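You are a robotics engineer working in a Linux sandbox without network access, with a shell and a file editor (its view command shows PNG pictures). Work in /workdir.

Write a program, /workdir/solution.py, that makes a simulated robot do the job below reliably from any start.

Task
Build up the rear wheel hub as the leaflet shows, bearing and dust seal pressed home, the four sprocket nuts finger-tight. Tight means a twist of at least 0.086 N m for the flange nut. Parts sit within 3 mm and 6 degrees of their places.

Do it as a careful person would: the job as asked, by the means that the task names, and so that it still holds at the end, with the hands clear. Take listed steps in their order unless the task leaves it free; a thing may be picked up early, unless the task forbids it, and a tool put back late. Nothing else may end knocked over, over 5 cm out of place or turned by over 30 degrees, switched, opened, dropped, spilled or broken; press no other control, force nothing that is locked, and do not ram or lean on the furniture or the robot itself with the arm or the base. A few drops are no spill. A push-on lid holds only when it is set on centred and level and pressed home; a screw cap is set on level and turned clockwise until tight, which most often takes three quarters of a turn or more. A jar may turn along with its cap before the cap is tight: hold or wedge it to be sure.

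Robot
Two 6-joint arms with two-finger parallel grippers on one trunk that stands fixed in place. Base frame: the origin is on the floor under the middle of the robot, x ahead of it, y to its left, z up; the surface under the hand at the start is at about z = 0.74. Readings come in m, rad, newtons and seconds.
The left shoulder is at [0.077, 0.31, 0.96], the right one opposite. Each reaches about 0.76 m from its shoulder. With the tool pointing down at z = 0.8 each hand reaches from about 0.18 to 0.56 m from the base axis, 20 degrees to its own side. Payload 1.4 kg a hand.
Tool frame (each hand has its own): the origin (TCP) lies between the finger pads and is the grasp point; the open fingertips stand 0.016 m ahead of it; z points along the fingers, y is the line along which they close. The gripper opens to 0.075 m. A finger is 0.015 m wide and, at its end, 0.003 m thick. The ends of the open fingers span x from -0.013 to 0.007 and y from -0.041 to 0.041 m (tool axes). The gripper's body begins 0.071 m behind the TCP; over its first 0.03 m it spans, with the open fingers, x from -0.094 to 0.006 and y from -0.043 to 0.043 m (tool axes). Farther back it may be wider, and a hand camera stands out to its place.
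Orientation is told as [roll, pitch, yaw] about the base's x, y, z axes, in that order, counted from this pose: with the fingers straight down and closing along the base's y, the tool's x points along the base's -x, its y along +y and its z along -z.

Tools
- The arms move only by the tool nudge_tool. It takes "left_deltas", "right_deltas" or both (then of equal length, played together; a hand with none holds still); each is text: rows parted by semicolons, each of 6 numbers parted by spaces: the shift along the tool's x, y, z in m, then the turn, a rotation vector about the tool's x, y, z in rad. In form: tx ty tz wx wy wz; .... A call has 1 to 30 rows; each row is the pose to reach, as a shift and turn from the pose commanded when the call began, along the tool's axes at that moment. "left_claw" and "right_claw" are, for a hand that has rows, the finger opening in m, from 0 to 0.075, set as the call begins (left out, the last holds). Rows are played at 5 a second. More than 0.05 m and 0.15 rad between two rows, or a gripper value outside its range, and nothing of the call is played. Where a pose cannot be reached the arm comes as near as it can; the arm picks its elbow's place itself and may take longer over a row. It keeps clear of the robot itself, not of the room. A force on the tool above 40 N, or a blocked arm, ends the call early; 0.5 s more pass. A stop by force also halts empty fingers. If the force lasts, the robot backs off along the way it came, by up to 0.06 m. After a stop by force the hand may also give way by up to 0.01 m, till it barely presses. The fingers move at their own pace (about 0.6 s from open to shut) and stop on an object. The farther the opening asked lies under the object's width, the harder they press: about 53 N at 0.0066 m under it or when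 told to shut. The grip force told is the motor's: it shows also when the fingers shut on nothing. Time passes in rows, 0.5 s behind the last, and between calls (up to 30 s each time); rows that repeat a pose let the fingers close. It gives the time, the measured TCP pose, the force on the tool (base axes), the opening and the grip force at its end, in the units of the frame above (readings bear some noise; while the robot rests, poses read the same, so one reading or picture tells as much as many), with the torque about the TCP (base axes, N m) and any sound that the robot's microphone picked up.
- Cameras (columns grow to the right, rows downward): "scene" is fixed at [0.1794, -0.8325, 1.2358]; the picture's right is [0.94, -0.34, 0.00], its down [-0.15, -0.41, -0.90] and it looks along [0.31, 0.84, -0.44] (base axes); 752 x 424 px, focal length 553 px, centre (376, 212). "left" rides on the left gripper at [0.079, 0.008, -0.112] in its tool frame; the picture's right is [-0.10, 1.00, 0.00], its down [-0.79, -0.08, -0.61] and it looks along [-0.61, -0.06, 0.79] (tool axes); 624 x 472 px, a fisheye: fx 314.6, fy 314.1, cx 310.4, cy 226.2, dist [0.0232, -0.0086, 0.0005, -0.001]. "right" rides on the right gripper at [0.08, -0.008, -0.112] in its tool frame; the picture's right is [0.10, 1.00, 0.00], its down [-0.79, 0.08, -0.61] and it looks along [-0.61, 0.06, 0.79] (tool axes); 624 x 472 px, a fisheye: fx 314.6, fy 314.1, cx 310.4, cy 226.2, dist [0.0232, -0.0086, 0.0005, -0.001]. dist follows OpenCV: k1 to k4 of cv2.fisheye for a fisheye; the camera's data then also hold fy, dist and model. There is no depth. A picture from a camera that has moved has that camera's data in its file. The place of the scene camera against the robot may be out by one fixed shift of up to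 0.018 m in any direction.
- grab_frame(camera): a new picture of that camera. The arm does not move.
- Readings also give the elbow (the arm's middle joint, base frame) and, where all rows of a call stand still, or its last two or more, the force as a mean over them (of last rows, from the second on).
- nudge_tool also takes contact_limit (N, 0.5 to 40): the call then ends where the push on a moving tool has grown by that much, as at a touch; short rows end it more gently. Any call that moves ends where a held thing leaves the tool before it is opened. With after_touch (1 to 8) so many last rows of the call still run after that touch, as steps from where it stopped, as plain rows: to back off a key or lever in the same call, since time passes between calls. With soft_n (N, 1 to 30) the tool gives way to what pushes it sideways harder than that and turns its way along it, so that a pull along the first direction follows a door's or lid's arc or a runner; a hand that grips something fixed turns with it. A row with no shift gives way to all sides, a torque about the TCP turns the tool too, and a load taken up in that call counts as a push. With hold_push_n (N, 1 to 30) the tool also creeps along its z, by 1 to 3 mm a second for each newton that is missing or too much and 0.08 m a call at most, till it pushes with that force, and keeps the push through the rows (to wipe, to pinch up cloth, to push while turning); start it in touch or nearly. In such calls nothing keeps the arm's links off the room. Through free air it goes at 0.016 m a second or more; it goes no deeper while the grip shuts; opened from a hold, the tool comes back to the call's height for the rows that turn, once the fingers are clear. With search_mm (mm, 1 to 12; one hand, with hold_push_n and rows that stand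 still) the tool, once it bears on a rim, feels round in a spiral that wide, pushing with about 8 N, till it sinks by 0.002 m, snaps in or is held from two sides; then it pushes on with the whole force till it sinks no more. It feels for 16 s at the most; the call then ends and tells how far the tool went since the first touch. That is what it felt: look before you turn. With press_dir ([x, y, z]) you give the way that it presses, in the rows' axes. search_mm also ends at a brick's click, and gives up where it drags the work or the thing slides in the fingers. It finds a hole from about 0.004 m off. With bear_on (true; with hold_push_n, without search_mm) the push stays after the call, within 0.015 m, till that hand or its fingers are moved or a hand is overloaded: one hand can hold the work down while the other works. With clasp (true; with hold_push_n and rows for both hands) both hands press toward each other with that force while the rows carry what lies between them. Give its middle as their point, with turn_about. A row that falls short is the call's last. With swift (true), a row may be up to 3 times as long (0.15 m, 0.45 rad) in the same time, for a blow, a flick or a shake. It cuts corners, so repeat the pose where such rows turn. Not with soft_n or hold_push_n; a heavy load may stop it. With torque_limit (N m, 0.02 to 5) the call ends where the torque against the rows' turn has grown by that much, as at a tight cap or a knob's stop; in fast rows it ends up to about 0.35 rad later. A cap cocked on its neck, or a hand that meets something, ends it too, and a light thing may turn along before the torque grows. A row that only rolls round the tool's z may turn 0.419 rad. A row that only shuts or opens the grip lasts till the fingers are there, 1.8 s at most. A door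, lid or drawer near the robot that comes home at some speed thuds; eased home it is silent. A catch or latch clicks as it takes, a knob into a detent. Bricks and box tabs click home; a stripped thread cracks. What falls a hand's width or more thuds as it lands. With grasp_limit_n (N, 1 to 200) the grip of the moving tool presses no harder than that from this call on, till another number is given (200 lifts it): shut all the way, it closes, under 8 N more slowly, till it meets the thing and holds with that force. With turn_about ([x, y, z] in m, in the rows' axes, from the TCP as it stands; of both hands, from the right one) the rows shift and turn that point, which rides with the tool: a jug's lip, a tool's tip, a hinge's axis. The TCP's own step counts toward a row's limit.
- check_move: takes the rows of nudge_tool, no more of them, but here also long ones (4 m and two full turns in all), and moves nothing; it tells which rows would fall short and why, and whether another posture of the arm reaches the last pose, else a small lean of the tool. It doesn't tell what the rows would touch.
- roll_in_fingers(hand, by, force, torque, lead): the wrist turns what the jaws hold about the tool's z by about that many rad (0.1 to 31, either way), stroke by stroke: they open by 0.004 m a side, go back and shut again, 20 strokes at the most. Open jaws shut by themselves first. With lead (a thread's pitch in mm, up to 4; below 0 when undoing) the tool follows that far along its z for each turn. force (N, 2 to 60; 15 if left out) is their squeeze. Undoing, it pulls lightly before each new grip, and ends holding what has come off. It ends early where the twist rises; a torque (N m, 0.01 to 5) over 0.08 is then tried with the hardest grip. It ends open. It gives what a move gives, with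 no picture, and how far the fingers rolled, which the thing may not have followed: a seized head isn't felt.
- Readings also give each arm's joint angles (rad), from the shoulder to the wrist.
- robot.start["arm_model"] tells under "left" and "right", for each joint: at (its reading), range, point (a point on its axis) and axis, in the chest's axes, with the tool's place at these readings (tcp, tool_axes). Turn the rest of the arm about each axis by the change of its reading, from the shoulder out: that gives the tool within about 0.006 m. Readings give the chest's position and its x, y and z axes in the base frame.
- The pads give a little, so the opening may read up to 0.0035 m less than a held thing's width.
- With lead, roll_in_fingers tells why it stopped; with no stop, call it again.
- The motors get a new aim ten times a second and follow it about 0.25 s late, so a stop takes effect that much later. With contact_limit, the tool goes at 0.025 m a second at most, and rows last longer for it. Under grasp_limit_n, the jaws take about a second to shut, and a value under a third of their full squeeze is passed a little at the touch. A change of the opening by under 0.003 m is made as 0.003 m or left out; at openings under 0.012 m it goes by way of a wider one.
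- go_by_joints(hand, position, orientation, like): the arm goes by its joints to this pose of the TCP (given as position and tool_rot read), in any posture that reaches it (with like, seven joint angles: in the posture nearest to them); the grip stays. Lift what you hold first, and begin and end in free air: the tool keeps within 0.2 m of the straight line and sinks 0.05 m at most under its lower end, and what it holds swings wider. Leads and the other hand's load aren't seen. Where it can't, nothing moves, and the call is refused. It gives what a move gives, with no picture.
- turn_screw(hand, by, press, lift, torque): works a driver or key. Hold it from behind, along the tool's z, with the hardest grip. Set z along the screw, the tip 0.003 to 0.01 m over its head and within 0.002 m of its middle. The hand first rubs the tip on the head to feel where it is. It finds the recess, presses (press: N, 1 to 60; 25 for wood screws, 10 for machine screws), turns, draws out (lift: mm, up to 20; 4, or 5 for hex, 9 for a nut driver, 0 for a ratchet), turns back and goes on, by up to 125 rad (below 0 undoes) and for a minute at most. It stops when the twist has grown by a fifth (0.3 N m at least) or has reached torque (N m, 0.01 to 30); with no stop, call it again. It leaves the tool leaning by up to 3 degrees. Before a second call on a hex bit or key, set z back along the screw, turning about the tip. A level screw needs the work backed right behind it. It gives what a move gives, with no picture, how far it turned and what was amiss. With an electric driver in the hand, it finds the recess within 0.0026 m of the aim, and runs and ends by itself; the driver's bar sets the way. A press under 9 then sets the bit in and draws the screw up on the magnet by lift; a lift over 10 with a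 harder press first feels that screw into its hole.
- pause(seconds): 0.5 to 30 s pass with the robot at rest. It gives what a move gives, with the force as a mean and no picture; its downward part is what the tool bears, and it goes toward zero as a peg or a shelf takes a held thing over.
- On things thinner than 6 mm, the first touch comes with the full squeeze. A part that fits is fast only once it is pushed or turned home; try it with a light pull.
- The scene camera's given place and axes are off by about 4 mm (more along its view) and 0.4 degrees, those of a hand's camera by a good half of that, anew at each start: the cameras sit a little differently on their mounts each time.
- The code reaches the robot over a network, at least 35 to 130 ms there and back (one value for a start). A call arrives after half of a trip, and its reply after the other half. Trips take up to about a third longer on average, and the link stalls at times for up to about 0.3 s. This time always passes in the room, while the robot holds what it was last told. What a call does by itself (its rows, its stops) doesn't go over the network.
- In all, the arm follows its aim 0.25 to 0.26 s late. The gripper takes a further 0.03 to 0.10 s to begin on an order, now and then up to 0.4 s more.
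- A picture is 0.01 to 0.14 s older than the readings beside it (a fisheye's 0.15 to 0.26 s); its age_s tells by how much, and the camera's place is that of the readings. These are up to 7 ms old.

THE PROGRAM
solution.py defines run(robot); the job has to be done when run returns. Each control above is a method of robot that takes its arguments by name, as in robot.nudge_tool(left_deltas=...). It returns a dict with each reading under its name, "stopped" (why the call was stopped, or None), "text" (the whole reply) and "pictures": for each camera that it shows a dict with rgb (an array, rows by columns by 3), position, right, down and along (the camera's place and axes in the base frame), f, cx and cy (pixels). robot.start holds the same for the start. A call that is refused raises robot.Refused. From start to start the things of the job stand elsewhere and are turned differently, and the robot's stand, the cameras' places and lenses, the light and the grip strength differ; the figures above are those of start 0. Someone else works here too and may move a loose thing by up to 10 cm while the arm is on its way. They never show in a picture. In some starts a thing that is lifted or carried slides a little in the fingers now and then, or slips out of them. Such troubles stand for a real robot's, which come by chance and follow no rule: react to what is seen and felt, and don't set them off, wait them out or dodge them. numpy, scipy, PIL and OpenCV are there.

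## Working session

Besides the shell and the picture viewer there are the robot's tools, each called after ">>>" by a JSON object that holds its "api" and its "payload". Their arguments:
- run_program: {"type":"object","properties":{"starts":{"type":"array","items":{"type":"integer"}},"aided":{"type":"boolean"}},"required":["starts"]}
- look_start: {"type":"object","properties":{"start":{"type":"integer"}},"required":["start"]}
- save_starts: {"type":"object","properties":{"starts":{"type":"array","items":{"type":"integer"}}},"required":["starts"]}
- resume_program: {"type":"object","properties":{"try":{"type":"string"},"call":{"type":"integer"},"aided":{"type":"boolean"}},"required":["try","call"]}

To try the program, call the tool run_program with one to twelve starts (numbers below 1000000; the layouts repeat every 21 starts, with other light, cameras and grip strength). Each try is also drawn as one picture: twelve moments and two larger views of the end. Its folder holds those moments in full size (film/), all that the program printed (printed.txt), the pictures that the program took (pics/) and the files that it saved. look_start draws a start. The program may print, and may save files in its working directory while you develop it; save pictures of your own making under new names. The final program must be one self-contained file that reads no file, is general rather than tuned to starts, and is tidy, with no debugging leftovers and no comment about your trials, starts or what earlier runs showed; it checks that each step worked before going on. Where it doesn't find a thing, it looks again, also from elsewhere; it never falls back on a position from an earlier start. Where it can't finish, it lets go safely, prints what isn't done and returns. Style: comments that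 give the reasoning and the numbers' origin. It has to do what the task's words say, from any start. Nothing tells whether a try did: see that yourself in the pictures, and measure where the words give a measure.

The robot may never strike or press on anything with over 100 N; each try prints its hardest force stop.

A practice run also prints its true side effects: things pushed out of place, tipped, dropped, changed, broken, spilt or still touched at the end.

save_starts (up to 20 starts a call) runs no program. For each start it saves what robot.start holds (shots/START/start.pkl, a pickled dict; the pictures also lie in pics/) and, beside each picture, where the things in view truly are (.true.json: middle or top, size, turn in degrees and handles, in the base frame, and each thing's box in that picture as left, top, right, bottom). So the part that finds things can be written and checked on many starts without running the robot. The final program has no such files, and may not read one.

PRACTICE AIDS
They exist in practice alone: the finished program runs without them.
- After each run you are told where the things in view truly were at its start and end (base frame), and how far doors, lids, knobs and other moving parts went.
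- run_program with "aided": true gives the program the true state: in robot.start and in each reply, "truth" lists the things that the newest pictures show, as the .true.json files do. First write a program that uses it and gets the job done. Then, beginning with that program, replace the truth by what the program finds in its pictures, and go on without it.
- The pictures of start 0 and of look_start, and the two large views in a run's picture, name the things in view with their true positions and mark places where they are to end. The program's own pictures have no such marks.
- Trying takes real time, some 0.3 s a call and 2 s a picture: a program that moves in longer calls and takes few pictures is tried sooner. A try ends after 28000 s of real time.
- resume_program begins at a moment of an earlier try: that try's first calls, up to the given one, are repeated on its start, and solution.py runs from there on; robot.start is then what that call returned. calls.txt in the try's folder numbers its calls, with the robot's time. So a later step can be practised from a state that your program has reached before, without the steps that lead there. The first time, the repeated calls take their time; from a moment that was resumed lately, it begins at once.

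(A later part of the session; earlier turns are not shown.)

>>> {"api": "run_program", "payload": {"starts": [19,0,1,2,4,5], "aided": true}}

```text
start 19: the program ran to its end; ended at 1279 s after 740 calls; force stops 0; side effects: none; picture: runs/033_start19/film.png
truly, at the start (base frame, m): rear wheel hub middle [0.407, -0.015, 0.771], turned 0.0 degrees; black distance tube middle [0.483, 0.241, 0.757], turned -138.0 degrees; rubber damper middle [0.397, 0.28, 0.751], turned -27.0 degrees; rubber damper middle [0.742, 0.263, 0.751], turned 23.0 degrees; rubber damper middle [0.539, 0.121, 0.751], turned 96.0 degrees; rubber damper middle [0.543, -0.009, 0.751], turned 16.0 degrees; sprocket carrier middle [0.417, -0.23, 0.761], turned -71.0 degrees; chain sprocket middle [0.603, -0.225, 0.752], turned -70.0 degrees; silver axle collar middle [0.608, 0.148, 0.751], turned 170.0 degrees; wheel bearing middle [0.433, 0.13, 0.746], turned 49.0 degrees; green dust seal middle [0.652, -0.017, 0.744], turned -64.0 degrees; flange nut middle [0.408, -0.356, 0.746], turned 152.0 degrees; flange nut middle [0.471, -0.443, 0.746], turned 110.0 degrees; flange nut middle [0.591, -0.387, 0.746], turned 75.0 degrees; flange nut middle [0.405, -0.43, 0.746], turned 59.0 degrees
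truly, at the end (base frame, m): rear wheel hub middle [0.393, -0.018, 0.771], turned -2.0 degrees; rubber damper middle [0.397, 0.28, 0.751], turned -27.0 degrees; rubber damper middle [0.4, 0.442, 0.751], turned 91.0 degrees; rubber damper middle [0.539, 0.121, 0.751], turned 96.0 degrees; rubber damper middle [0.543, -0.009, 0.751], turned 16.0 degrees; sprocket carrier middle [0.417, -0.23, 0.761], turned -71.0 degrees; chain sprocket middle [0.603, -0.225, 0.752], turned -70.0 degrees; silver axle collar middle [0.483, 0.208, 0.751], turned 164.0 degrees; wheel bearing middle [0.433, 0.13, 0.746], turned 49.0 degrees; green dust seal middle [0.652, -0.017, 0.744], turned -64.0 degrees; flange nut middle [0.408, -0.356, 0.746], turned 152.0 degrees; flange nut middle [0.471, -0.443, 0.746], turned 110.0 degrees; flange nut middle [0.591, -0.387, 0.746], turned 75.0 degrees; flange nut middle [0.405, -0.43, 0.746], turned 59.0 degrees
truly, parts that move: light switch rocker turns from -7 (shut) to 7 (open) degrees: 7 at the start, 7 to 7 on the way, 7 at the end
Setback: the tube doesn't sit right
Setback: no tube is to be found
Setback: no tube is to be found
Setback: no way to bring the tube
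Setback: no way to bring the tube
Setback: no way to bring the tube
Setback: no way to bring the tube
Not done: distance tube t=1279

start 0: the program ran to its end; ended at 1369 s after 991 calls; force stops 0; side effects: none; picture: runs/033_start0/film.png
truly, at the start (base frame, m): rear wheel hub middle [0.508, -0.075, 0.771], turned -90.0 degrees; black distance tube middle [0.596, 0.179, 0.757], turned 103.0 degrees; rubber damper middle [0.36, -0.022, 0.751], turned 45.0 degrees; rubber damper middle [0.44, 0.303, 0.751], turned -37.0 degrees; rubber damper middle [0.588, 0.266, 0.751], turned -96.0 degrees; rubber damper middle [0.492, 0.192, 0.751], turned 77.0 degrees; sprocket carrier middle [0.383, -0.255, 0.761], turned -160.0 degrees; chain sprocket middle [0.574, -0.279, 0.752], turned -68.0 degrees; silver axle collar middle [0.619, -0.077, 0.751], turned 1.0 degrees; wheel bearing middle [0.407, 0.089, 0.746], turned 108.0 degrees; green dust seal middle [0.534, 0.118, 0.744], turned -27.0 degrees; flange nut middle [0.623, -0.032, 0.746], turned 98.0 degrees; flange nut middle [0.401, -0.134, 0.746], turned 1.0 degrees; flange nut middle [0.663, -0.138, 0.746], turned 136.0 degrees; flange nut middle [0.443, -0.374, 0.746], turned -75.0 degrees
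truly, at the end (base frame, m): rear wheel hub middle [0.378, -0.026, 0.771], turned -93.0 degrees; rubber damper middle [0.353, 0.002, 0.789], turned 133.0 degrees; rubber damper middle [0.349, -0.051, 0.789], turned -138.0 degrees; rubber damper middle [0.404, -0.054, 0.789], turned -47.0 degrees; rubber damper middle [0.405, 0.0, 0.789], turned 42.0 degrees; sprocket carrier middle [0.401, -0.498, 0.761], turned -30.0 degrees; chain sprocket middle [0.574, -0.279, 0.752], turned -68.0 degrees; silver axle collar middle [0.619, -0.077, 0.751], turned 1.0 degrees; wheel bearing middle [0.378, -0.026, 0.796], turned 28.0 degrees; green dust seal middle [0.534, 0.118, 0.744], turned -27.0 degrees; flange nut middle [0.623, -0.032, 0.746], turned 98.0 degrees; flange nut middle [0.401, -0.134, 0.746], turned 1.0 degrees; flange nut middle [0.663, -0.138, 0.746], turned 136.0 degrees; flange nut middle [0.443, -0.374, 0.746], turned -75.0 degrees
Setback: the damper slipped out of the fingers
Setback: the carrier doesn't go in
Setback: the carrier doesn't go in
Setback: the carrier doesn't go in
Setback: the carrier doesn't go in
Setback: the carrier doesn't go in
Setback: the carrier doesn't go in
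Setback: the carrier doesn't go in
Not done: carrier t=1369

start 1: the program ran to its end; ended at 1814 s after 1156 calls; force stops 0; side effects: none; picture: runs/033_start1/film.png
truly, at the start (base frame, m): rear wheel hub middle [0.521, 0.034, 0.771], turned -78.0 degrees; black distance tube middle [0.593, 0.425, 0.757], turned -112.0 degrees; rubber damper middle [0.681, 0.281, 0.751], turned 113.0 degrees; rubber damper middle [0.461, 0.378, 0.751], turned -100.0 degrees; rubber damper middle [0.574, 0.218, 0.751], turned -31.0 degrees; rubber damper middle [0.379, 0.303, 0.751], turned 126.0 degrees; sprocket carrier middle [0.553, -0.446, 0.761], turned -38.0 degrees; chain sprocket middle [0.572, -0.225, 0.752], turned -65.0 degrees; wheel bearing middle [0.345, -0.14, 0.746], turned 74.0 degrees; green dust seal middle [0.385, 0.142, 0.744], turned -129.0 degrees; flange nut middle [0.422, -0.252, 0.746], turned -15.0 degrees; flange nut middle [0.411, -0.344, 0.746], turned -28.0 degrees; flange nut middle [0.393, -0.145, 0.746], turned 106.0 degrees; flange nut middle [0.367, -0.293, 0.746], turned 66.0 degrees
truly, at the end (base frame, m): rear wheel hub middle [0.389, -0.024, 0.771], turned -77.0 degrees; black distance tube middle [0.389, -0.024, 0.772], turned -171.0 degrees; rubber damper middle [0.421, -0.044, 0.789], turned -32.0 degrees; rubber damper middle [0.368, -0.056, 0.789], turned -122.0 degrees; rubber damper middle [0.408, 0.008, 0.789], turned 59.0 degrees; rubber damper middle [0.357, -0.004, 0.789], turned 149.0 degrees; sprocket carrier middle [0.388, -0.024, 0.806], turned -76.0 degrees; chain sprocket middle [0.389, -0.024, 0.813], turned 14.0 degrees; silver axle collar middle [0.646, 0.121, 0.751], turned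 52.0 degrees; wheel bearing middle [0.389, -0.024, 0.796], turned 163.0 degrees; green dust seal middle [0.385, 0.142, 0.744], turned -129.0 degrees; flange nut middle [0.365, -0.062, 0.822], turned 62.0 degrees; flange nut middle [0.411, 0.015, 0.822], turned 65.0 degrees; flange nut middle [0.393, -0.145, 0.746], turned 106.0 degrees; flange nut middle [0.414, -0.319, 0.746], turned 90.0 degrees
Setback: the fingers don't get round the damper
Setback: the nut doesn't go in
Setback: the nut doesn't go in
Setback: the nut doesn't go in
Setback: the nut doesn't go in
Setback: the nut doesn't go in
Setback: the nut doesn't go in
Setback: the nut doesn't go in
Not done: nut 3 t=1814

start 2: the program ran to its end; ended at 1323 s after 957 calls; force stops 0; side effects: none; picture: runs/033_start2/film.png
truly, at the start (base frame, m): rear wheel hub middle [0.55, -0.037, 0.771], turned 75.0 degrees; black distance tube middle [0.425, -0.118, 0.757], turned -39.0 degrees; rubber damper middle [0.539, 0.143, 0.751], turned -64.0 degrees; rubber damper middle [0.408, 0.24, 0.751], turned -116.0 degrees; rubber damper middle [0.71, 0.139, 0.751], turned -166.0 degrees; rubber damper middle [0.612, 0.241, 0.751], turned 137.0 degrees; sprocket carrier middle [0.485, -0.26, 0.761], turned -86.0 degrees; chain sprocket middle [0.654, -0.28, 0.752], turned -77.0 degrees; silver axle collar middle [0.623, 0.109, 0.751], turned 10.0 degrees; wheel bearing middle [0.434, 0.122, 0.746], turned 176.0 degrees; green dust seal middle [0.399, -0.036, 0.744], turned 143.0 degrees; flange nut middle [0.703, -0.476, 0.746], turned -3.0 degrees; flange nut middle [0.506, -0.432, 0.746], turned 85.0 degrees; flange nut middle [0.491, -0.533, 0.746], turned 161.0 degrees;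 flange nut middle [0.391, -0.178, 0.746], turned 130.0 degrees
truly, at the end (base frame, m): rear wheel hub middle [0.421, -0.071, 0.771], turned 74.0 degrees; rubber damper middle [0.388, -0.089, 0.789], turned -151.0 degrees; rubber damper middle [0.404, -0.038, 0.789], turned 118.0 degrees; rubber damper middle [0.71, 0.139, 0.751], turned -166.0 degrees; rubber damper middle [0.455, -0.053, 0.789], turned 28.0 degrees; sprocket carrier middle [0.485, -0.26, 0.761], turned -86.0 degrees; chain sprocket middle [0.459, -0.662, 0.743], turned -149.0 degrees; silver axle collar middle [0.393, 0.269, 0.751], turned -3.0 degrees; wheel bearing middle [0.421, -0.071, 0.796], turned 154.0 degrees; green dust seal middle [0.407, -0.365, 0.744], turned 84.0 degrees; flange nut middle [0.703, -0.476, 0.746], turned -3.0 degrees; flange nut middle [0.506, -0.432, 0.746], turned 85.0 degrees; flange nut middle [0.491, -0.533, 0.746], turned 161.0 degrees; flange nut middle [0.391, -0.178, 0.746], turned 130.0 degrees
Setback: the damper doesn't sit right
Setback: no way to bring the damper
Setback: no way to bring the damper
Setback: no way to bring the damper
Setback: no way to bring the damper
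Setback: no way to bring the damper
Setback: no way to bring the damper
Not done: damper 3 t=1323

start 4: the program ran to its end; ended at 2150 s after 1248 calls; force stops 0; side effects: none; picture: runs/033_start4/film.png
truly, at the start (base frame, m): rear wheel hub middle [0.498, -0.128, 0.771], turned -83.0 degrees; black distance tube middle [0.56, -0.011, 0.757], turned 131.0 degrees; rubber damper middle [0.681, 0.054, 0.751], turned 24.0 degrees; rubber damper middle [0.449, 0.233, 0.751], turned 157.0 degrees; rubber damper middle [0.67, -0.111, 0.751], turned 142.0 degrees; rubber damper middle [0.576, 0.207, 0.751], turned -44.0 degrees; sprocket carrier middle [0.439, -0.311, 0.761], turned 23.0 degrees; chain sprocket middle [0.653, -0.325, 0.752], turned -70.0 degrees; silver axle collar middle [0.693, -0.03, 0.751], turned 147.0 degrees; wheel bearing middle [0.532, 0.289, 0.746], turned 48.0 degrees; green dust seal middle [0.453, 0.093, 0.744], turned -22.0 degrees; flange nut middle [0.37, -0.084, 0.746], turned 70.0 degrees; flange nut middle [0.505, -0.449, 0.746], turned -74.0 degrees; flange nut middle [0.486, -0.533, 0.746], turned 67.0 degrees; flange nut middle [0.504, -0.568, 0.746], turned -82.0 degrees
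truly, at the end (base frame, m): rear wheel hub middle [0.442, -0.152, 0.771], turned -85.0 degrees; sprocket carrier middle [0.443, -0.153, 0.806], turned 4.0 degrees; chain sprocket middle [0.442, -0.152, 0.813], turned -86.0 degrees; silver axle collar middle [0.693, -0.03, 0.751], turned 147.0 degrees; green dust seal middle [0.453, 0.093, 0.744], turned -22.0 degrees; flange nut middle [0.476, -0.341, 0.746], turned 31.0 degrees; flange nut middle [0.472, -0.119, 0.822], turned -24.0 degrees; flange nut middle [0.413, -0.186, 0.822], turned 94.0 degrees; flange nut middle [0.409, -0.123, 0.822], turned -170.0 degrees
Setback: the nut doesn't run down
Setback: the nut doesn't go in
Setback: the nut doesn't go in
Setback: the nut doesn't go in
Setback: the nut doesn't go in
Setback: the nut doesn't go in
Setback: the nut doesn't go in
Not done: nut 3 t=2150

start 5: the program ran to its end; ended at 1160 s after 733 calls; force stops 0; side effects: none; picture: runs/033_start5/film.png
truly, at the start (base frame, m): rear wheel hub middle [0.563, 0.045, 0.771], turned -100.0 degrees; black distance tube middle [0.474, 0.208, 0.757], turned 139.0 degrees; rubber damper middle [0.624, 0.205, 0.751], turned 102.0 degrees; rubber damper middle [0.406, 0.164, 0.751], turned 101.0 degrees; rubber damper middle [0.696, 0.095, 0.751], turned 26.0 degrees; rubber damper middle [0.601, 0.433, 0.751], turned -124.0 degrees; sprocket carrier middle [0.479, -0.159, 0.761], turned -100.0 degrees; chain sprocket middle [0.658, -0.178, 0.752], turned -76.0 degrees; silver axle collar middle [0.738, 0.333, 0.751], turned 35.0 degrees; wheel bearing middle [0.431, -0.049, 0.746], turned 113.0 degrees; green dust seal middle [0.396, 0.058, 0.744], turned 120.0 degrees; flange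 nut middle [0.375, -0.26, 0.746], turned 37.0 degrees; flange nut middle [0.5, -0.335, 0.746], turned -115.0 degrees; flange nut middle [0.464, -0.252, 0.746], turned 73.0 degrees; flange nut middle [0.424, -0.265, 0.746], turned -15.0 degrees
truly, at the end (base frame, m): rear wheel hub middle [0.425, -0.08, 0.771], turned -99.0 degrees; rubber damper middle [0.455, -0.058, 0.789], turned 36.0 degrees; sprocket carrier middle [0.425, -0.08, 0.806], turned -99.0 degrees; chain sprocket middle [0.428, -0.078, 0.829], turned -25.0 degrees; silver axle collar middle [0.738, 0.333, 0.751], turned 35.0 degrees; green dust seal middle [0.396, 0.058, 0.744], turned 120.0 degrees; flange nut middle [0.375, -0.26, 0.746], turned 37.0 degrees; flange nut middle [0.5, -0.335, 0.746], turned -115.0 degrees; flange nut middle [0.464, -0.252, 0.746], turned 73.0 degrees; flange nut middle [0.424, -0.265, 0.746], turned -15.0 degrees
Setback: the sprocket doesn't sit right
Setback: no sprocket is to be found
Setback: no sprocket is to be found
Setback: no sprocket is to be found
Setback: no sprocket is to be found
Setback: no sprocket is to be found
Setback: no sprocket is to be found
Not done: sprocket t=1160
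```

```bash
cd /workdir; grep -v circle runs/033_start19/log.txt | head -50 | cut -c1-200
```

```text
#57 t113 cal [ 4.425  7.043  9.982 15.183] 77
#57 t113 missing [] (np.float64(-0.24000000000000976), np.float64(0.18499999999998118), array([0.035, 0.693]))
#57 t113 >> Done: finding the parts
#57 t113 CHECKPOINT 1
#57 t113 site [ 0.375 -0.025] 0.04417 [ 0.397 -0.022]
#57 t113 drag hub right lean 0.00 cost 0.02 [396.9 -22.1] -> [375.0 -25.0]
#65 t153 miss [0.0 0.2 1.1 -0.2 -0.0 -0.2]
#67 t155 grip w4.3 m 0.75 off [1.4 0.3 0.7 0.1 -0.1 -0.9]
#73 t165 sight hub m 0.75 moved [-2.5 -1.5 1.0 0.0 0.0 -0.6] z 1.0
#73 t165 drag hub left lean 0.00 cost 0.01 [385.5 -22.9] -> [375.0 -25.0]
#82 t182 miss [-0.4 1.7 -3.1 0.4 0.1 -0.1]
#84 t184 miss [-0.4 0.4 0.2 -0.1 0.1 -0.1]
#86 t187 grip w4.3 m 0.70 off [0.4 -1.5 0.6 0.1 0.1 -2.1]
#92 t195 >> Done: drawing the hub near
#92 t195 CHECKPOINT 2
#93 t196 fetch tube left lean 0.00 cost 0.04 [479.2 233.7] -> [381.4 -22.9]
#101 t207 sight tube m 0.55 moved [0.1 -0.1 1.1 0.0 0.0 -3.5] z 1.1
#101 t207 miss [-0.8 -0.3 -0.3 0.1 0.1 -3.3]
#103 t209 grip w18.2 m 0.64 off [-0.9 0.2 -0.1 0.2 -0.2 -3.1]
#107 t216   held m 0.48 slid [-0.1 0.0 0.0 -0.1 0.0 0.0]
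#107 t216 gauge [-1.2 -3.9 72.8 -0.5 -0.3 -0.0] m 0.48 0.77 w18.2 TRUE-est [0.2 0.9 1.2] h34
#109 t219   held m 0.50 slid [-0.1 -0.0 0.0 -0.1 0.1 0.0]
#109 t219 gauge [0.6 0.3 53.7 -0.0 0.1 0.0] m 0.50 0.76 w18.2 TRUE-est [-0.4 0.5 1.3] h34
#111 t221   held m 0.50 slid [-0.0 -0.0 0.0 -0.1 0.2 0.1]
#111 t221 gauge [0.3 -0.1 53.8 -0.2 0.2 -0.0] m 0.50 0.75 w18.2 TRUE-est [0.1 1.3 1.2] h34
#114 t224 gauge [-0.1 -0.7 36.1 -0.4 0.3 -0.0] m 0.58 0.71 w18.2 TRUE-est [0.7 1.2 0.9] h35
#117 t227 height tube 2.0 tilt 1.8 m 0.52 TRUE-est [-0.1 -0.1 -2.0] h34
#122 t235 press 3 False [0.6 0.3 -0.8 -0.3 -0.0 0.0]
#123 t236 press 6 False [-0.1 0.2 -1.3 -0.5 -0.2 -0.1]
#125 t237 tips 50.05
#128 t240 height tube 2.0 tilt 1.9 m 0.55 TRUE-est [-0.1 -0.1 -2.0] h34
#133 t247 press 3 False [0.2 0.7 -0.5 -0.3 0.2 -0.0]
#134 t248 press 6 False [-0.3 -0.1 -1.0 -0.4 0.2 -0.2]
#136 t249 tips 50.03
#139 t252 height tube 2.1 tilt 1.7 m 0.53 TRUE-est [-0.1 -0.1 -2.1] h34
#144 t259 press 3 False [-0.2 -1.4 -1.2 -0.4 -0.1 -0.2]
#145 t260 press 6 False [0.1 -1.3 -1.2 -0.7 -0.1 -0.1]
#147 t261 tips 50.04
#149 t264 >> Setback: the tube doesn't sit right
#154 t275 find tube [ 0.383 -0.024] ['tube']
#156 t278 find tube [ 0.4  -0.06] ['tube']
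#159 t286 find tube [0.4  0.12] ['tube']
#162 t296 find tube [ 0.55 -0.06] ['tube']
#164 t299 sight carrier m 0.79 moved [2.0 -1.7 0.4 0.0 0.0 0.0] z 0.4
#164 t299 find tube [ 0.4  -0.24] ['tube']
#167 t307 find tube [0.55 0.12] ['tube']
#170 t315 find tube [ 0.55 -0.24] ['tube']
#172 t319 sight seal m 0.90 moved [0.9 3.7 0.8 0.0 0.0 -0.0] z 0.8
#172 t319 find tube [ 0.7  -0.06] ['tube']
#174 t322 find tube [ 0.853 -0.388] ['tube']
```

```bash
cd /workdir; grep -v circle runs/033_start0/log.txt | awk '/CHECKPOINT 8/{f=1} f' | head -50 | cut -c1-200; echo; grep -n -B12 -A12 "slipped" runs/033_start0/log.txt | cut -c1-200
```

```text
#356 t519 CHECKPOINT 8
#357 t520 fetch carrier right lean 0.00 cost 0.04 [384.7 -255.1] -> [379.4 -24.9]
#366 t534 miss [1.6 0.9 1.4 -0.1 -0.4 0.1]
#368 t536 miss [-0.9 -1.5 1.2 -0.0 0.2 -0.1]
#370 t538 grip w51.5 m 0.79 off [-1.2 -0.0 1.6 0.0 -0.1 -0.2]
#374 t545 gauge [1.1 0.9 71.5 0.2 -0.1 0.1] m 0.73 0.83 w51.5 TRUE-est [-0.4 -0.1 -1.5] h42
#376 t547 gauge [-0.5 0.0 68.9 0.2 0.1 0.0] m 0.73 0.78 w51.5 TRUE-est [-0.2 0.7 -0.9] h42
#379 t551 gauge [0.4 -0.9 59.9 0.2 -0.4 -0.0] m 0.72 0.76 w51.5 TRUE-est [0.2 0.1 -0.9] h42
#382 t555 gauge [0.4 -0.8 59.7 0.1 -1.0 -0.2] m 0.72 0.76 w51.5 TRUE-est [0.2 0.1 -1.7] h43
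#385 t560 gauge [0.4 -0.8 59.4 0.6 -1.3 -0.2] m 0.72 0.76 w51.5 TRUE-est [0.1 0.1 -2.4] h45
#387 t562 gauge [-0.9 -2.8 65.4 0.2 -0.2 -0.1] m 0.71 0.75 w51.5 TRUE-est [-0.8 0.3 -1.4] h42
#389 t564 gauge [0.8 -1.5 68.4 0.2 -0.0 -0.0] m 0.70 0.83 w51.5 TRUE-est [0.7 -0.2 -1.4] h41
#391 t566 gauge [0.8 0.7 64.8 -0.0 -0.2 -0.0] m 0.70 0.79 w51.5 TRUE-est [-0.5 0.5 -0.8] h41
#393 t569   held m 0.51 slid [0.4 -1.3 -0.8 -0.5 -0.3 -0.4]
#393 t569 gauge [-2.0 0.6 63.6 -0.1 0.7 -0.3] m 0.51 0.75 w51.5 TRUE-est [-0.4 1.4 -2.6] h42
#395 t571   held m 0.51 slid [-0.0 -0.0 -0.1 -0.1 -0.0 -0.1]
#395 t571 gauge [-1.3 0.2 66.6 0.2 0.2 0.1] m 0.51 0.78 w51.5 TRUE-est [-0.9 1.8 -3.6] h44
#397 t573   held m 0.50 slid [-0.0 0.1 -0.1 0.1 0.1 0.0]
#397 t573 gauge [1.3 0.4 68.2 0.2 -0.6 -0.1] m 0.50 0.81 w51.5 TRUE-est [-0.8 0.9 -3.2] h43
#400 t577   held m 0.50 slid [-0.2 0.2 -0.0 0.3 0.2 -0.0]
#400 t577 gauge [1.5 0.5 60.8 -0.1 -1.1 0.0] m 0.50 0.83 w51.5 TRUE-est [-0.8 1.0 -3.9] h45
#403 t581   held m 0.49 slid [-0.1 0.2 -0.0 0.3 0.1 -0.0]
#403 t581 gauge [1.5 0.5 60.8 -0.0 -1.5 0.1] m 0.49 0.80 w51.5 TRUE-est [-0.8 1.0 -3.8] h45
#406 t585   held m 0.51 slid [-0.0 0.2 -0.0 0.3 0.0 0.1]
#406 t585 gauge [1.4 0.5 60.5 0.2 -1.8 0.3] m 0.51 0.81 w51.5 TRUE-est [-0.8 1.0 -4.6] h46
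#408 t588   held m 0.53 slid [-0.0 0.1 -0.1 0.0 0.1 0.0]
#408 t588 gauge [-0.6 -1.6 65.3 0.0 -0.0 0.1] m 0.53 0.77 w51.5 TRUE-est [-1.0 1.0 -2.3] h42
#410 t590   held m 0.52 slid [0.0 0.2 -0.1 0.1 -0.1 -0.0]
#410 t590 gauge [0.2 0.5 66.1 0.4 -0.2 0.1] m 0.52 0.81 w51.5 TRUE-est [-0.5 1.3 -3.1] h43
#413 t594   held m 0.55 slid [-0.0 0.5 0.1 1.1 0.0 -0.1]
#413 t594 gauge [0.4 0.4 60.6 0.1 -1.2 0.1] m 0.55 0.79 w51.5 TRUE-est [-0.8 1.2 -3.6] h45
#416 t598   held m 0.54 slid [-0.0 0.4 0.0 0.7 0.0 0.0]
#416 t598 gauge [0.5 0.4 60.3 0.4 -1.7 -0.0] m 0.54 0.75 w51.5 TRUE-est [-0.8 1.2 -4.3] h46
#419 t602   held m 0.54 slid [0.1 0.6 0.1 1.3 -0.3 -0.0]
#419 t602 gauge [0.1 0.3 59.9 0.2 -3.7 0.1] m 0.54 0.81 w51.5 TRUE-est [0.1 -0.2 -5.9] h49
#421 t605   held m 0.53 slid [-0.1 0.3 -0.1 0.4 0.1 0.1]
#421 t605 gauge [0.5 -0.3 64.8 -0.0 -0.1 -0.1] m 0.53 0.83 w51.5 TRUE-est [-0.5 0.8 -1.8] h41
#424 t608   held m 0.51 slid [-0.2 0.7 0.0 1.2 0.2 0.1]
#424 t608 gauge [1.4 -1.0 60.8 0.1 -1.6 -0.3] m 0.51 0.84 w51.5 TRUE-est [-0.3 -0.0 -3.8] h45
#427 t613   held m 0.53 slid [-0.1 0.4 -0.1 0.6 0.2 0.1]
#427 t613 gauge [1.5 -0.8 60.6 0.5 -2.2 -0.3] m 0.53 0.83 w51.5 TRUE-est [-0.0 -0.2 -3.6] h45
#430 t617 gauge [1.2 -0.7 60.2 0.7 -3.9 -0.5] m 0.56 0.79 w51.5 TRUE-est [0.1 -0.7 -4.2] h47
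#430 t617 >> Setback: the carrier doesn't go in
#441 t635 fetch carrier right lean 0.00 cost 0.04 [399.9 -500.1] -> [379.9 -27.5]
#445 t639 sight carrier m 0.75 moved [1.5 0.1 2.8 0.0 0.0 0.9] z 2.8
#447 t641 sight carrier m 0.73 moved [0.1 0.2 3.1 0.0 0.0 -0.3] z 3.1
#449 t643 sight carrier m 0.73 moved [0.2 0.0 3.2 0.0 0.0 -0.1] z 3.2
#449 t643 miss [-0.7 -0.1 -1.1 0.1 0.2 -0.5]
#451 t645 grip w51.5 m 0.77 off [-1.5 -0.5 -0.3 -0.6 -0.1 0.0]
#455 t654 gauge [-0.3 -2.6 76.4 0.4 0.5 -0.4] m 0.72 0.83 w51.5 TRUE-est [0.4 0.8 -1.4] h43

71-#168 t280 press 16 False [0.8 -1.3 -2.1 -0.1 -0.3 -0.2]
72-#169 t282   said: heard: snap
73-#169 t282 press 22 True [0.1 -2.0 -4.1 -0.0 -0.4 -0.3]
74-#171 t284 tips 62.71
75-#174 t286 height bearing 0.1 tilt 0.4 m 0.80 TRUE-est [0.1 0.1 -0.1] h12
76-#174 t286 >> Done: bearing
77-#174 t286 CHECKPOINT 4
78-#175 t287 fetch damper left lean 0.00 cost 0.04 [358.7 201.7] -> [406.1 0.3]
79-#179 t292 sight damper m 0.83 moved [2.4 -2.1 -0.1 0.0 0.0 -0.1] z -0.1
80-#183 t296 miss [1.2 0.4 0.2 -0.1 -0.0 -0.3]
81-#185 t299 grip w29.9 m 0.80 off [1.0 -1.3 -0.1 -0.9 -0.6 0.4]
82-#186 t303   said: stopped in row 5 (left hand): the held thing left the tool; the commanded pose is now the measured one
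83:#186 t303 >> Setback: the damper slipped out of the fingers
84-#188 t305 fetch damper left lean 0.00 cost 0.05 [496.6 194.3] -> [406.1 0.3]
85-#191 t309 sight damper m 0.82 moved [-2.2 1.4 0.2 0.0 0.0 0.2] z 0.2
86-#195 t314 miss [-0.9 0.4 -1.0 -0.1 -0.2 -0.0]
87-#197 t317 grip w30.1 m 0.86 off [1.2 -1.2 1.0 -1.2 -0.9 1.9]
88-#201 t323 gauge [-0.3 1.5 73.6 0.3 0.0 -0.1] m 0.76 0.77 w30.1 TRUE-est [-1.2 1.0 1.3] h24
89-#203 t325   held m 0.75 slid [-0.9 0.3 -0.7 0.3 0.7 -0.7]
90-#203 t325 gauge [-0.7 -0.1 68.6 0.6 0.5 -0.7] m 0.75 0.76 w30.1 TRUE-est [-2.1 1.4 0.2] h26
91-#205 t327 gauge [-0.8 -1.4 66.8 0.8 0.2 0.2] m 0.80 0.76 w30.1 TRUE-est [-1.8 1.4 1.1] h24
92-#207 t330 gauge [-1.2 1.7 61.9 0.5 0.3 0.2] m 0.83 0.73 w30.1 TRUE-est [-1.6 1.3 1.1] h24
93-#209 t332 gauge [0.7 1.3 66.4 0.4 0.0 0.3] m 0.81 0.76 w30.1 TRUE-est [-2.3 1.2 0.6] h24
94-#211 t334 gauge [-0.1 0.5 64.7 0.0 0.1 0.1] m 0.75 0.75 w30.1 TRUE-est [-2.1 1.4 2.2] h23
95-#214 t337 gauge [0.9 -1.2 48.6 -0.7 -0.2 -0.0] m 0.80 0.73 w30.1 TRUE-est [-2.1 1.1 2.3] h23
```

```bash
cd /workdir; nproc; for s in 19 0 1 2 4 5; do echo $s $(stat -c %y runs/033_start$s/ck01.pkl | cut -c12-19) $(stat -c %y runs/033_start$s/log.txt | cut -c12-19) $(stat -c %y runs/033_start$s/film.png | cut -c12-19) $(ls runs/033_start$s/pics | wc -l); done; du -sh runs; df -h . | tail -1; grep -v circle runs/033_start1/log.txt | awk '/CHECKPOINT 10/{f=1} f' | head -110 | cut -c1-170
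```

```text
2
19 02:00:51 02:22:38 00:00:00 490
0 02:00:53 02:35:11 00:00:00 706
1 02:00:20 03:08:25 00:00:00 764
2 02:00:34 02:24:33 00:00:00 546
4 02:00:38 03:14:03 00:00:00 766
5 02:00:43 02:22:11 00:00:00 554
3.4G	runs
/dev/vda        252G  4.9G   77G   6% /
#381 t563 CHECKPOINT 10
#382 t564 fetch nut right lean 0.07 cost 0.19 [394.1 -346.3] -> [399.5 9.9]
#386 t571 sight nut m 0.81 moved [3.4 -0.3 0.0 0.0 0.0 5.1] z 0.0
#386 t571 sight nut m 0.83 moved [3.3 -1.1 0.1 0.0 0.0 -5.0] z 0.1
#390 t575 miss [0.7 0.7 0.6 0.3 -0.1 1.0]
#392 t577 grip w11.8 m 0.74 off [0.1 -0.1 0.7 0.2 -0.1 -0.3]
#396 t586 gauge [-0.7 2.4 55.4 0.4 1.0 0.1] m 0.83 0.61 w11.8 TRUE-est [-2.0 1.6 -2.8] h12
#398 t588 gauge [-0.9 1.1 46.7 -0.1 -0.1 -0.2] m 0.75 0.62 w11.8 TRUE-est [-1.9 1.4 -2.9] h12
#400 t590 gauge [-0.9 0.2 45.2 0.0 0.0 0.1] m 0.76 0.63 w11.8 TRUE-est [-1.6 1.9 -2.6] h12
#402 t592 gauge [-0.9 0.8 43.2 0.0 -0.1 -0.4] m 0.77 0.64 w11.8 TRUE-est [-2.1 2.2 -3.5] h13
#404 t594 gauge [-1.2 -0.1 46.2 -0.1 -0.1 -0.1] m 0.75 0.64 w11.8 TRUE-est [-1.9 1.8 -3.4] h13
#406 t596 gauge [0.1 0.4 43.8 0.1 -0.2 0.2] m 0.78 0.64 w11.8 TRUE-est [-1.7 1.1 -3.0] h12
#409 t599 gauge [-1.0 0.2 40.0 -0.0 -0.8 0.4] m 0.80 0.65 w11.8 TRUE-est [-1.0 1.4 -2.2] h13
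#412 t603 gauge [-1.0 0.2 40.0 -0.1 -1.0 0.5] m 0.80 0.66 w11.8 TRUE-est [-0.9 1.3 -2.2] h13
#415 t607 gauge [-1.0 0.2 39.9 -0.3 -0.9 0.7] m 0.82 0.66 w11.8 TRUE-est [-1.0 1.3 -2.1] h13
#417 t610 gauge [-0.5 0.8 41.0 0.5 -0.7 -0.7] m 0.68 0.69 w11.8 TRUE-est [1.0 1.1 -2.2] h13
#419 t612 gauge [-0.1 0.1 45.4 0.1 -0.1 0.2] m 0.76 0.71 w11.8 TRUE-est [0.8 1.3 -1.5] h13
#422 t615 gauge [-0.9 0.5 40.0 -0.1 0.4 -0.2] m 0.76 0.69 w11.8 TRUE-est [-0.6 1.4 -2.1] h13
#425 t619 gauge [-1.0 0.5 40.2 -0.2 0.6 -0.4] m 0.80 0.67 w11.8 TRUE-est [-0.8 1.5 -1.3] h12
#428 t623 gauge [-1.0 0.4 40.0 -0.2 0.5 -0.4] m 0.80 0.66 w11.8 TRUE-est [-0.8 1.4 -2.2] h13
#430 t626 gauge [-0.8 0.4 45.9 -0.0 -0.8 -0.4] m 0.67 0.73 w11.8 TRUE-est [-0.2 1.0 -2.0] h13
#432 t628 gauge [-0.8 -0.4 47.5 -0.3 0.1 0.4] m 0.69 0.74 w11.8 TRUE-est [0.1 1.4 -1.6] h13
#434 t630 gauge [-0.1 1.3 42.7 0.2 0.0 -0.2] m 0.66 0.75 w11.8 TRUE-est [-0.0 0.9 -1.8] h13
#436 t632 gauge [-0.4 0.4 44.2 0.3 0.1 -0.1] m 0.69 0.72 w11.8 TRUE-est [0.1 1.6 -2.3] h13
#439 t635 gauge [-0.8 0.4 39.7 0.1 -0.0 -0.2] m 0.80 0.75 w11.8 TRUE-est [-0.1 0.7 -0.7] h12
#442 t639 gauge [-0.7 0.4 39.7 0.0 -0.1 -0.4] m 0.82 0.76 w11.8 TRUE-est [-0.1 0.7 -1.7] h13
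#445 t643 gauge [-0.7 0.4 39.6 -0.0 -0.0 -0.3] m 0.82 0.76 w11.8 TRUE-est [-0.1 0.8 -0.7] h12
#447 t646 gauge [0.6 1.7 42.4 0.3 -0.1 -0.0] m 0.70 0.75 w11.8 TRUE-est [-0.2 1.7 -1.4] h12
#449 t648 gauge [0.2 -2.1 51.2 -0.6 -0.3 -0.0] m 0.68 0.76 w11.8 TRUE-est [-0.3 1.3 -2.2] h13
#451 t650 gauge [0.0 0.4 45.0 -0.0 0.1 0.0] m 0.70 0.74 w11.8 TRUE-est [0.4 1.2 -1.1] h12
#454 t653 gauge [-1.1 0.3 40.0 -0.2 0.7 -0.2] m 0.81 0.68 w11.8 TRUE-est [-0.5 1.1 -1.1] h12
#457 t657 gauge [-1.1 0.3 40.1 -0.4 0.7 -0.1] m 0.82 0.67 w11.8 TRUE-est [-0.6 1.1 -1.1] h12
#460 t661 gauge [0.4 -0.1 38.4 -0.6 0.3 0.7] m 0.86 0.74 w11.8 TRUE-est [-0.1 -0.3 0.7] h12
#463 t670 height nut 8.5 tilt 1.9 m 0.78 TRUE-est [0.2 -0.1 -0.8] h12
#463 t670 stroke 0 0.008548 [0.4 -3.6 -4.4 -0.8 0.5 -0.6]
#465 t680 stroke 1 0.008131 [1.1 -1.7 -1.2 -0.4 0.0 -0.3]
#467 t690 stroke 2 0.007715 [-0.4 -2.8 -3.1 -0.6 0.3 -0.5]
#470 t700 height nut 6.9 tilt 1.6 m 0.82 TRUE-est [-0.1 -0.4 -0.4] h12
#470 t700 stroke 3 0.006861 [-0.0 -4.8 -3.3 -0.9 0.4 -1.5]
#472 t711 stroke 4 0.006444 [-0.3 -3.1 -3.2 -0.5 0.5 -0.5]
#474 t721 stroke 5 0.006027 [-0.1 -3.0 -3.6 -0.9 0.4 -0.6]
#477 t731 height nut 5.4 tilt 1.3 m 0.81 TRUE-est [0.4 0.4 0.1] h12
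#477 t731 stroke 6 0.005387 [1.0 -2.3 -3.8 -0.4 0.4 -1.0]
#479 t741 stroke 7 0.004971 [0.2 -2.1 -3.6 -0.6 0.1 -0.5]
#481 t751 stroke 8 0.004554 [-0.1 -3.0 -2.7 -0.6 0.2 -0.6]
#484 t761 height nut 4.5 tilt 2.2 m 0.80 TRUE-est [1.4 0.4 -1.0] h12
#484 t761 stroke 9 0.004524 [0.5 -2.7 -3.3 -0.6 0.1 -0.6]
#486 t771 stroke 10 0.004108 [0.6 -1.9 -3.5 -0.4 0.3 -0.2]
#488 t781 stroke 11 0.003691 [0.6 -1.9 -3.5 -0.5 0.2 -0.4]
#491 t791 height nut 2.9 tilt 1.5 m 0.77 TRUE-est [1.3 0.4 -0.5] h12
#491 t791 stroke 12 0.002948 [-0.5 -1.8 -3.4 -0.5 0.4 -0.3]
#493 t801 stroke 13 0.002531 [0.3 -2.8 -3.0 -0.7 0.3 -0.4]
#495 t811 stroke 14 0.002115 [-0.2 -3.3 -3.1 -0.8 0.5 -0.6]
#498 t821 height nut 1.7 tilt 1.6 m 0.76 TRUE-est [0.5 0.3 -0.2] h12
#498 t821 stroke 15 0.001741 [1.7 -2.4 -3.6 -0.3 0.2 -0.8]
#500 t832 stroke 16 0.001324 [-0.1 -2.2 -3.5 -0.7 0.5 -0.5]
#502 t841 stroke 17 0.0009077 [0.1 -3.0 -3.0 -0.7 0.2 -0.6]
#503 t843   said: stopped in row 6 (right hand): the torque grew by the amount asked; the commanded pose is now the measured one
#504 t844 lag 0.025 0.01781 0.11
#505 t845 lag 0.05 0.02962 0.15
#506 t846 lag 0.075 0.03533 0.2
#510 t850 height nut 0.9 tilt 1.3 m 0.81 TRUE-est [0.4 0.5 -0.5] h12
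#510 t850 >> Done: nut 1
#510 t850 CHECKPOINT 11
#511 t850 fetch nut right lean 0.00 cost 0.14 [407.7 -254.9] -> [351.4 -63.0]
#519 t861 miss [0.3 -0.2 -0.1 -0.1 -0.0 -0.4]
#521 t863 grip w11.8 m 0.76 off [0.2 0.1 0.2 0.1 -0.0 0.4]
#525 t870 gauge [-2.2 1.0 56.4 -0.3 0.5 -0.8] m 0.82 0.73 w11.8 TRUE-est [0.3 2.0 -1.9] h12
#527 t873 gauge [0.1 0.2 44.8 -0.3 -0.2 -0.5] m 0.76 0.71 w11.8 TRUE-est [0.4 1.1 -1.5] h12
#530 t876   held m 0.83 slid [0.1 -0.9 -0.6 0.1 0.0 0.8]
#530 t876 gauge [-0.1 0.6 39.0 -0.2 -0.5 -0.2] m 0.83 0.70 w11.8 TRUE-est [-0.3 0.1 -0.8] h13
#533 t886 height nut 8.7 tilt 0.9 m 0.89 TRUE-est [-0.2 0.3 -0.7] h12
#533 t886 stroke 0 0.008664 [-0.5 -1.4 -2.9 -0.2 0.5 -0.4]
#535 t896 stroke 1 0.008248 [-0.2 -1.5 -2.1 -0.4 0.5 -0.4]
#537 t906 stroke 2 0.007831 [-0.1 -3.1 -2.4 -0.4 0.6 -0.7]
#540 t915 height nut 7.1 tilt 0.9 m 0.83 TRUE-est [0.6 0.1 -0.2] h12
#540 t915 stroke 3 0.007116 [-0.3 -3.0 -2.4 -0.3 0.3 -0.4]
#542 t926 stroke 4 0.006699 [-1.1 -1.4 -2.9 -0.4 0.5 -0.3]
#544 t936 stroke 5 0.006282 [-0.4 -1.5 -2.7 -0.4 0.4 -0.4]
#547 t946 height nut 6.0 tilt 1.0 m 0.88 TRUE-est [-0.3 1.1 -0.2] h12
#547 t946 stroke 6 0.005964 [-0.3 -1.4 -1.8 -0.3 0.1 0.1]
#549 t957 stroke 7 0.005548 [-0.2 -0.7 -2.7 -0.5 0.4 -0.6]
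#551 t967 stroke 8 0.005131 [-0.2 -1.7 -2.4 -0.6 0.6 -0.4]
#554 t977 height nut 4.6 tilt 1.5 m 0.83 TRUE-est [0.2 0.6 -0.8] h12
#554 t977 stroke 9 0.004642 [-0.2 -2.5 -2.7 -0.2 1.1 0.1]
#556 t988 stroke 10 0.004226 [-0.6 -1.5 -2.3 -0.3 0.4 -0.3]
#558 t998 stroke 11 0.003809 [-0.4 -1.2 -2.5 -0.3 0.2 -0.2]
#561 t1008 height nut 3.6 tilt 1.3 m 0.86 TRUE-est [0.3 0.8 -0.6] h12
#561 t1008 stroke 12 0.003587 [-0.8 -1.5 -2.6 -0.7 0.4 -0.1]
#563 t1019 stroke 13 0.003171 [-1.5 -1.4 -3.3 -0.3 0.5 -0.3]
#565 t1028 stroke 14 0.002754 [-0.6 -1.2 -3.2 -0.3 0.4 -0.3]
#568 t1038 height nut 2.2 tilt 1.6 m 0.88 TRUE-est [0.6 0.5 -0.3] h12
#568 t1038 stroke 15 0.002193 [-0.9 -1.3 -3.5 -0.0 0.6 0.0]
#570 t1048 stroke 16 0.001777 [-0.7 -1.5 -3.1 -0.4 0.4 -0.4]
#572 t1059 stroke 17 0.00136 [0.3 -1.8 -3.0 -0.4 0.4 -0.3]
#573 t1061   said: stopped in row 6 (right hand): the torque grew by the amount asked; the commanded pose is now the measured one
#574 t1062 lag 0.025 0.01483 0.04
#575 t1063 lag 0.05 0.01739 0.11
#576 t1064 lag 0.075 0.02117 0.13
#577 t1065 lag 0.1 0.03227 0.22
#578 t1066 lag 0.125 0.03938 0.32
#582 t1069 height nut 1.4 tilt 1.7 m 0.86 TRUE-est [0.4 -0.6 -0.4] h12
#582 t1069 >> Done: nut 2
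#582 t1069 CHECKPOINT 12
#583 t1070 fetch nut right lean 0.00 cost 0.15 [354.3 -293.5] -> [338.8 -0.2]
#591 t1081 miss [0.4 0.9 0.3 0.2 0.1 -0.8]
#593 t1084 grip w11.8 m 0.72 off [0.1 -0.2 0.4 0.1 0.0 -0.7]
#597 t1092 gauge [-0.8 2.3 56.0 1.2 -0.9 0.9] m 0.73 0.69 w11.8 TRUE-est [0.7 0.6 -1.2] h12
#599 t1094 gauge [-0.6 -0.8 47.2 -0.3 -0.2 0.3] m 0.71 0.67 w11.8 TRUE-est [0.4 0.1 -1.5] h12
#601 t1096 gauge [-0.1 0.5 45.7 0.0 -0.1 -0.1] m 0.76 0.65 w11.8 TRUE-est [0.6 0.6 -2.0] h13
```

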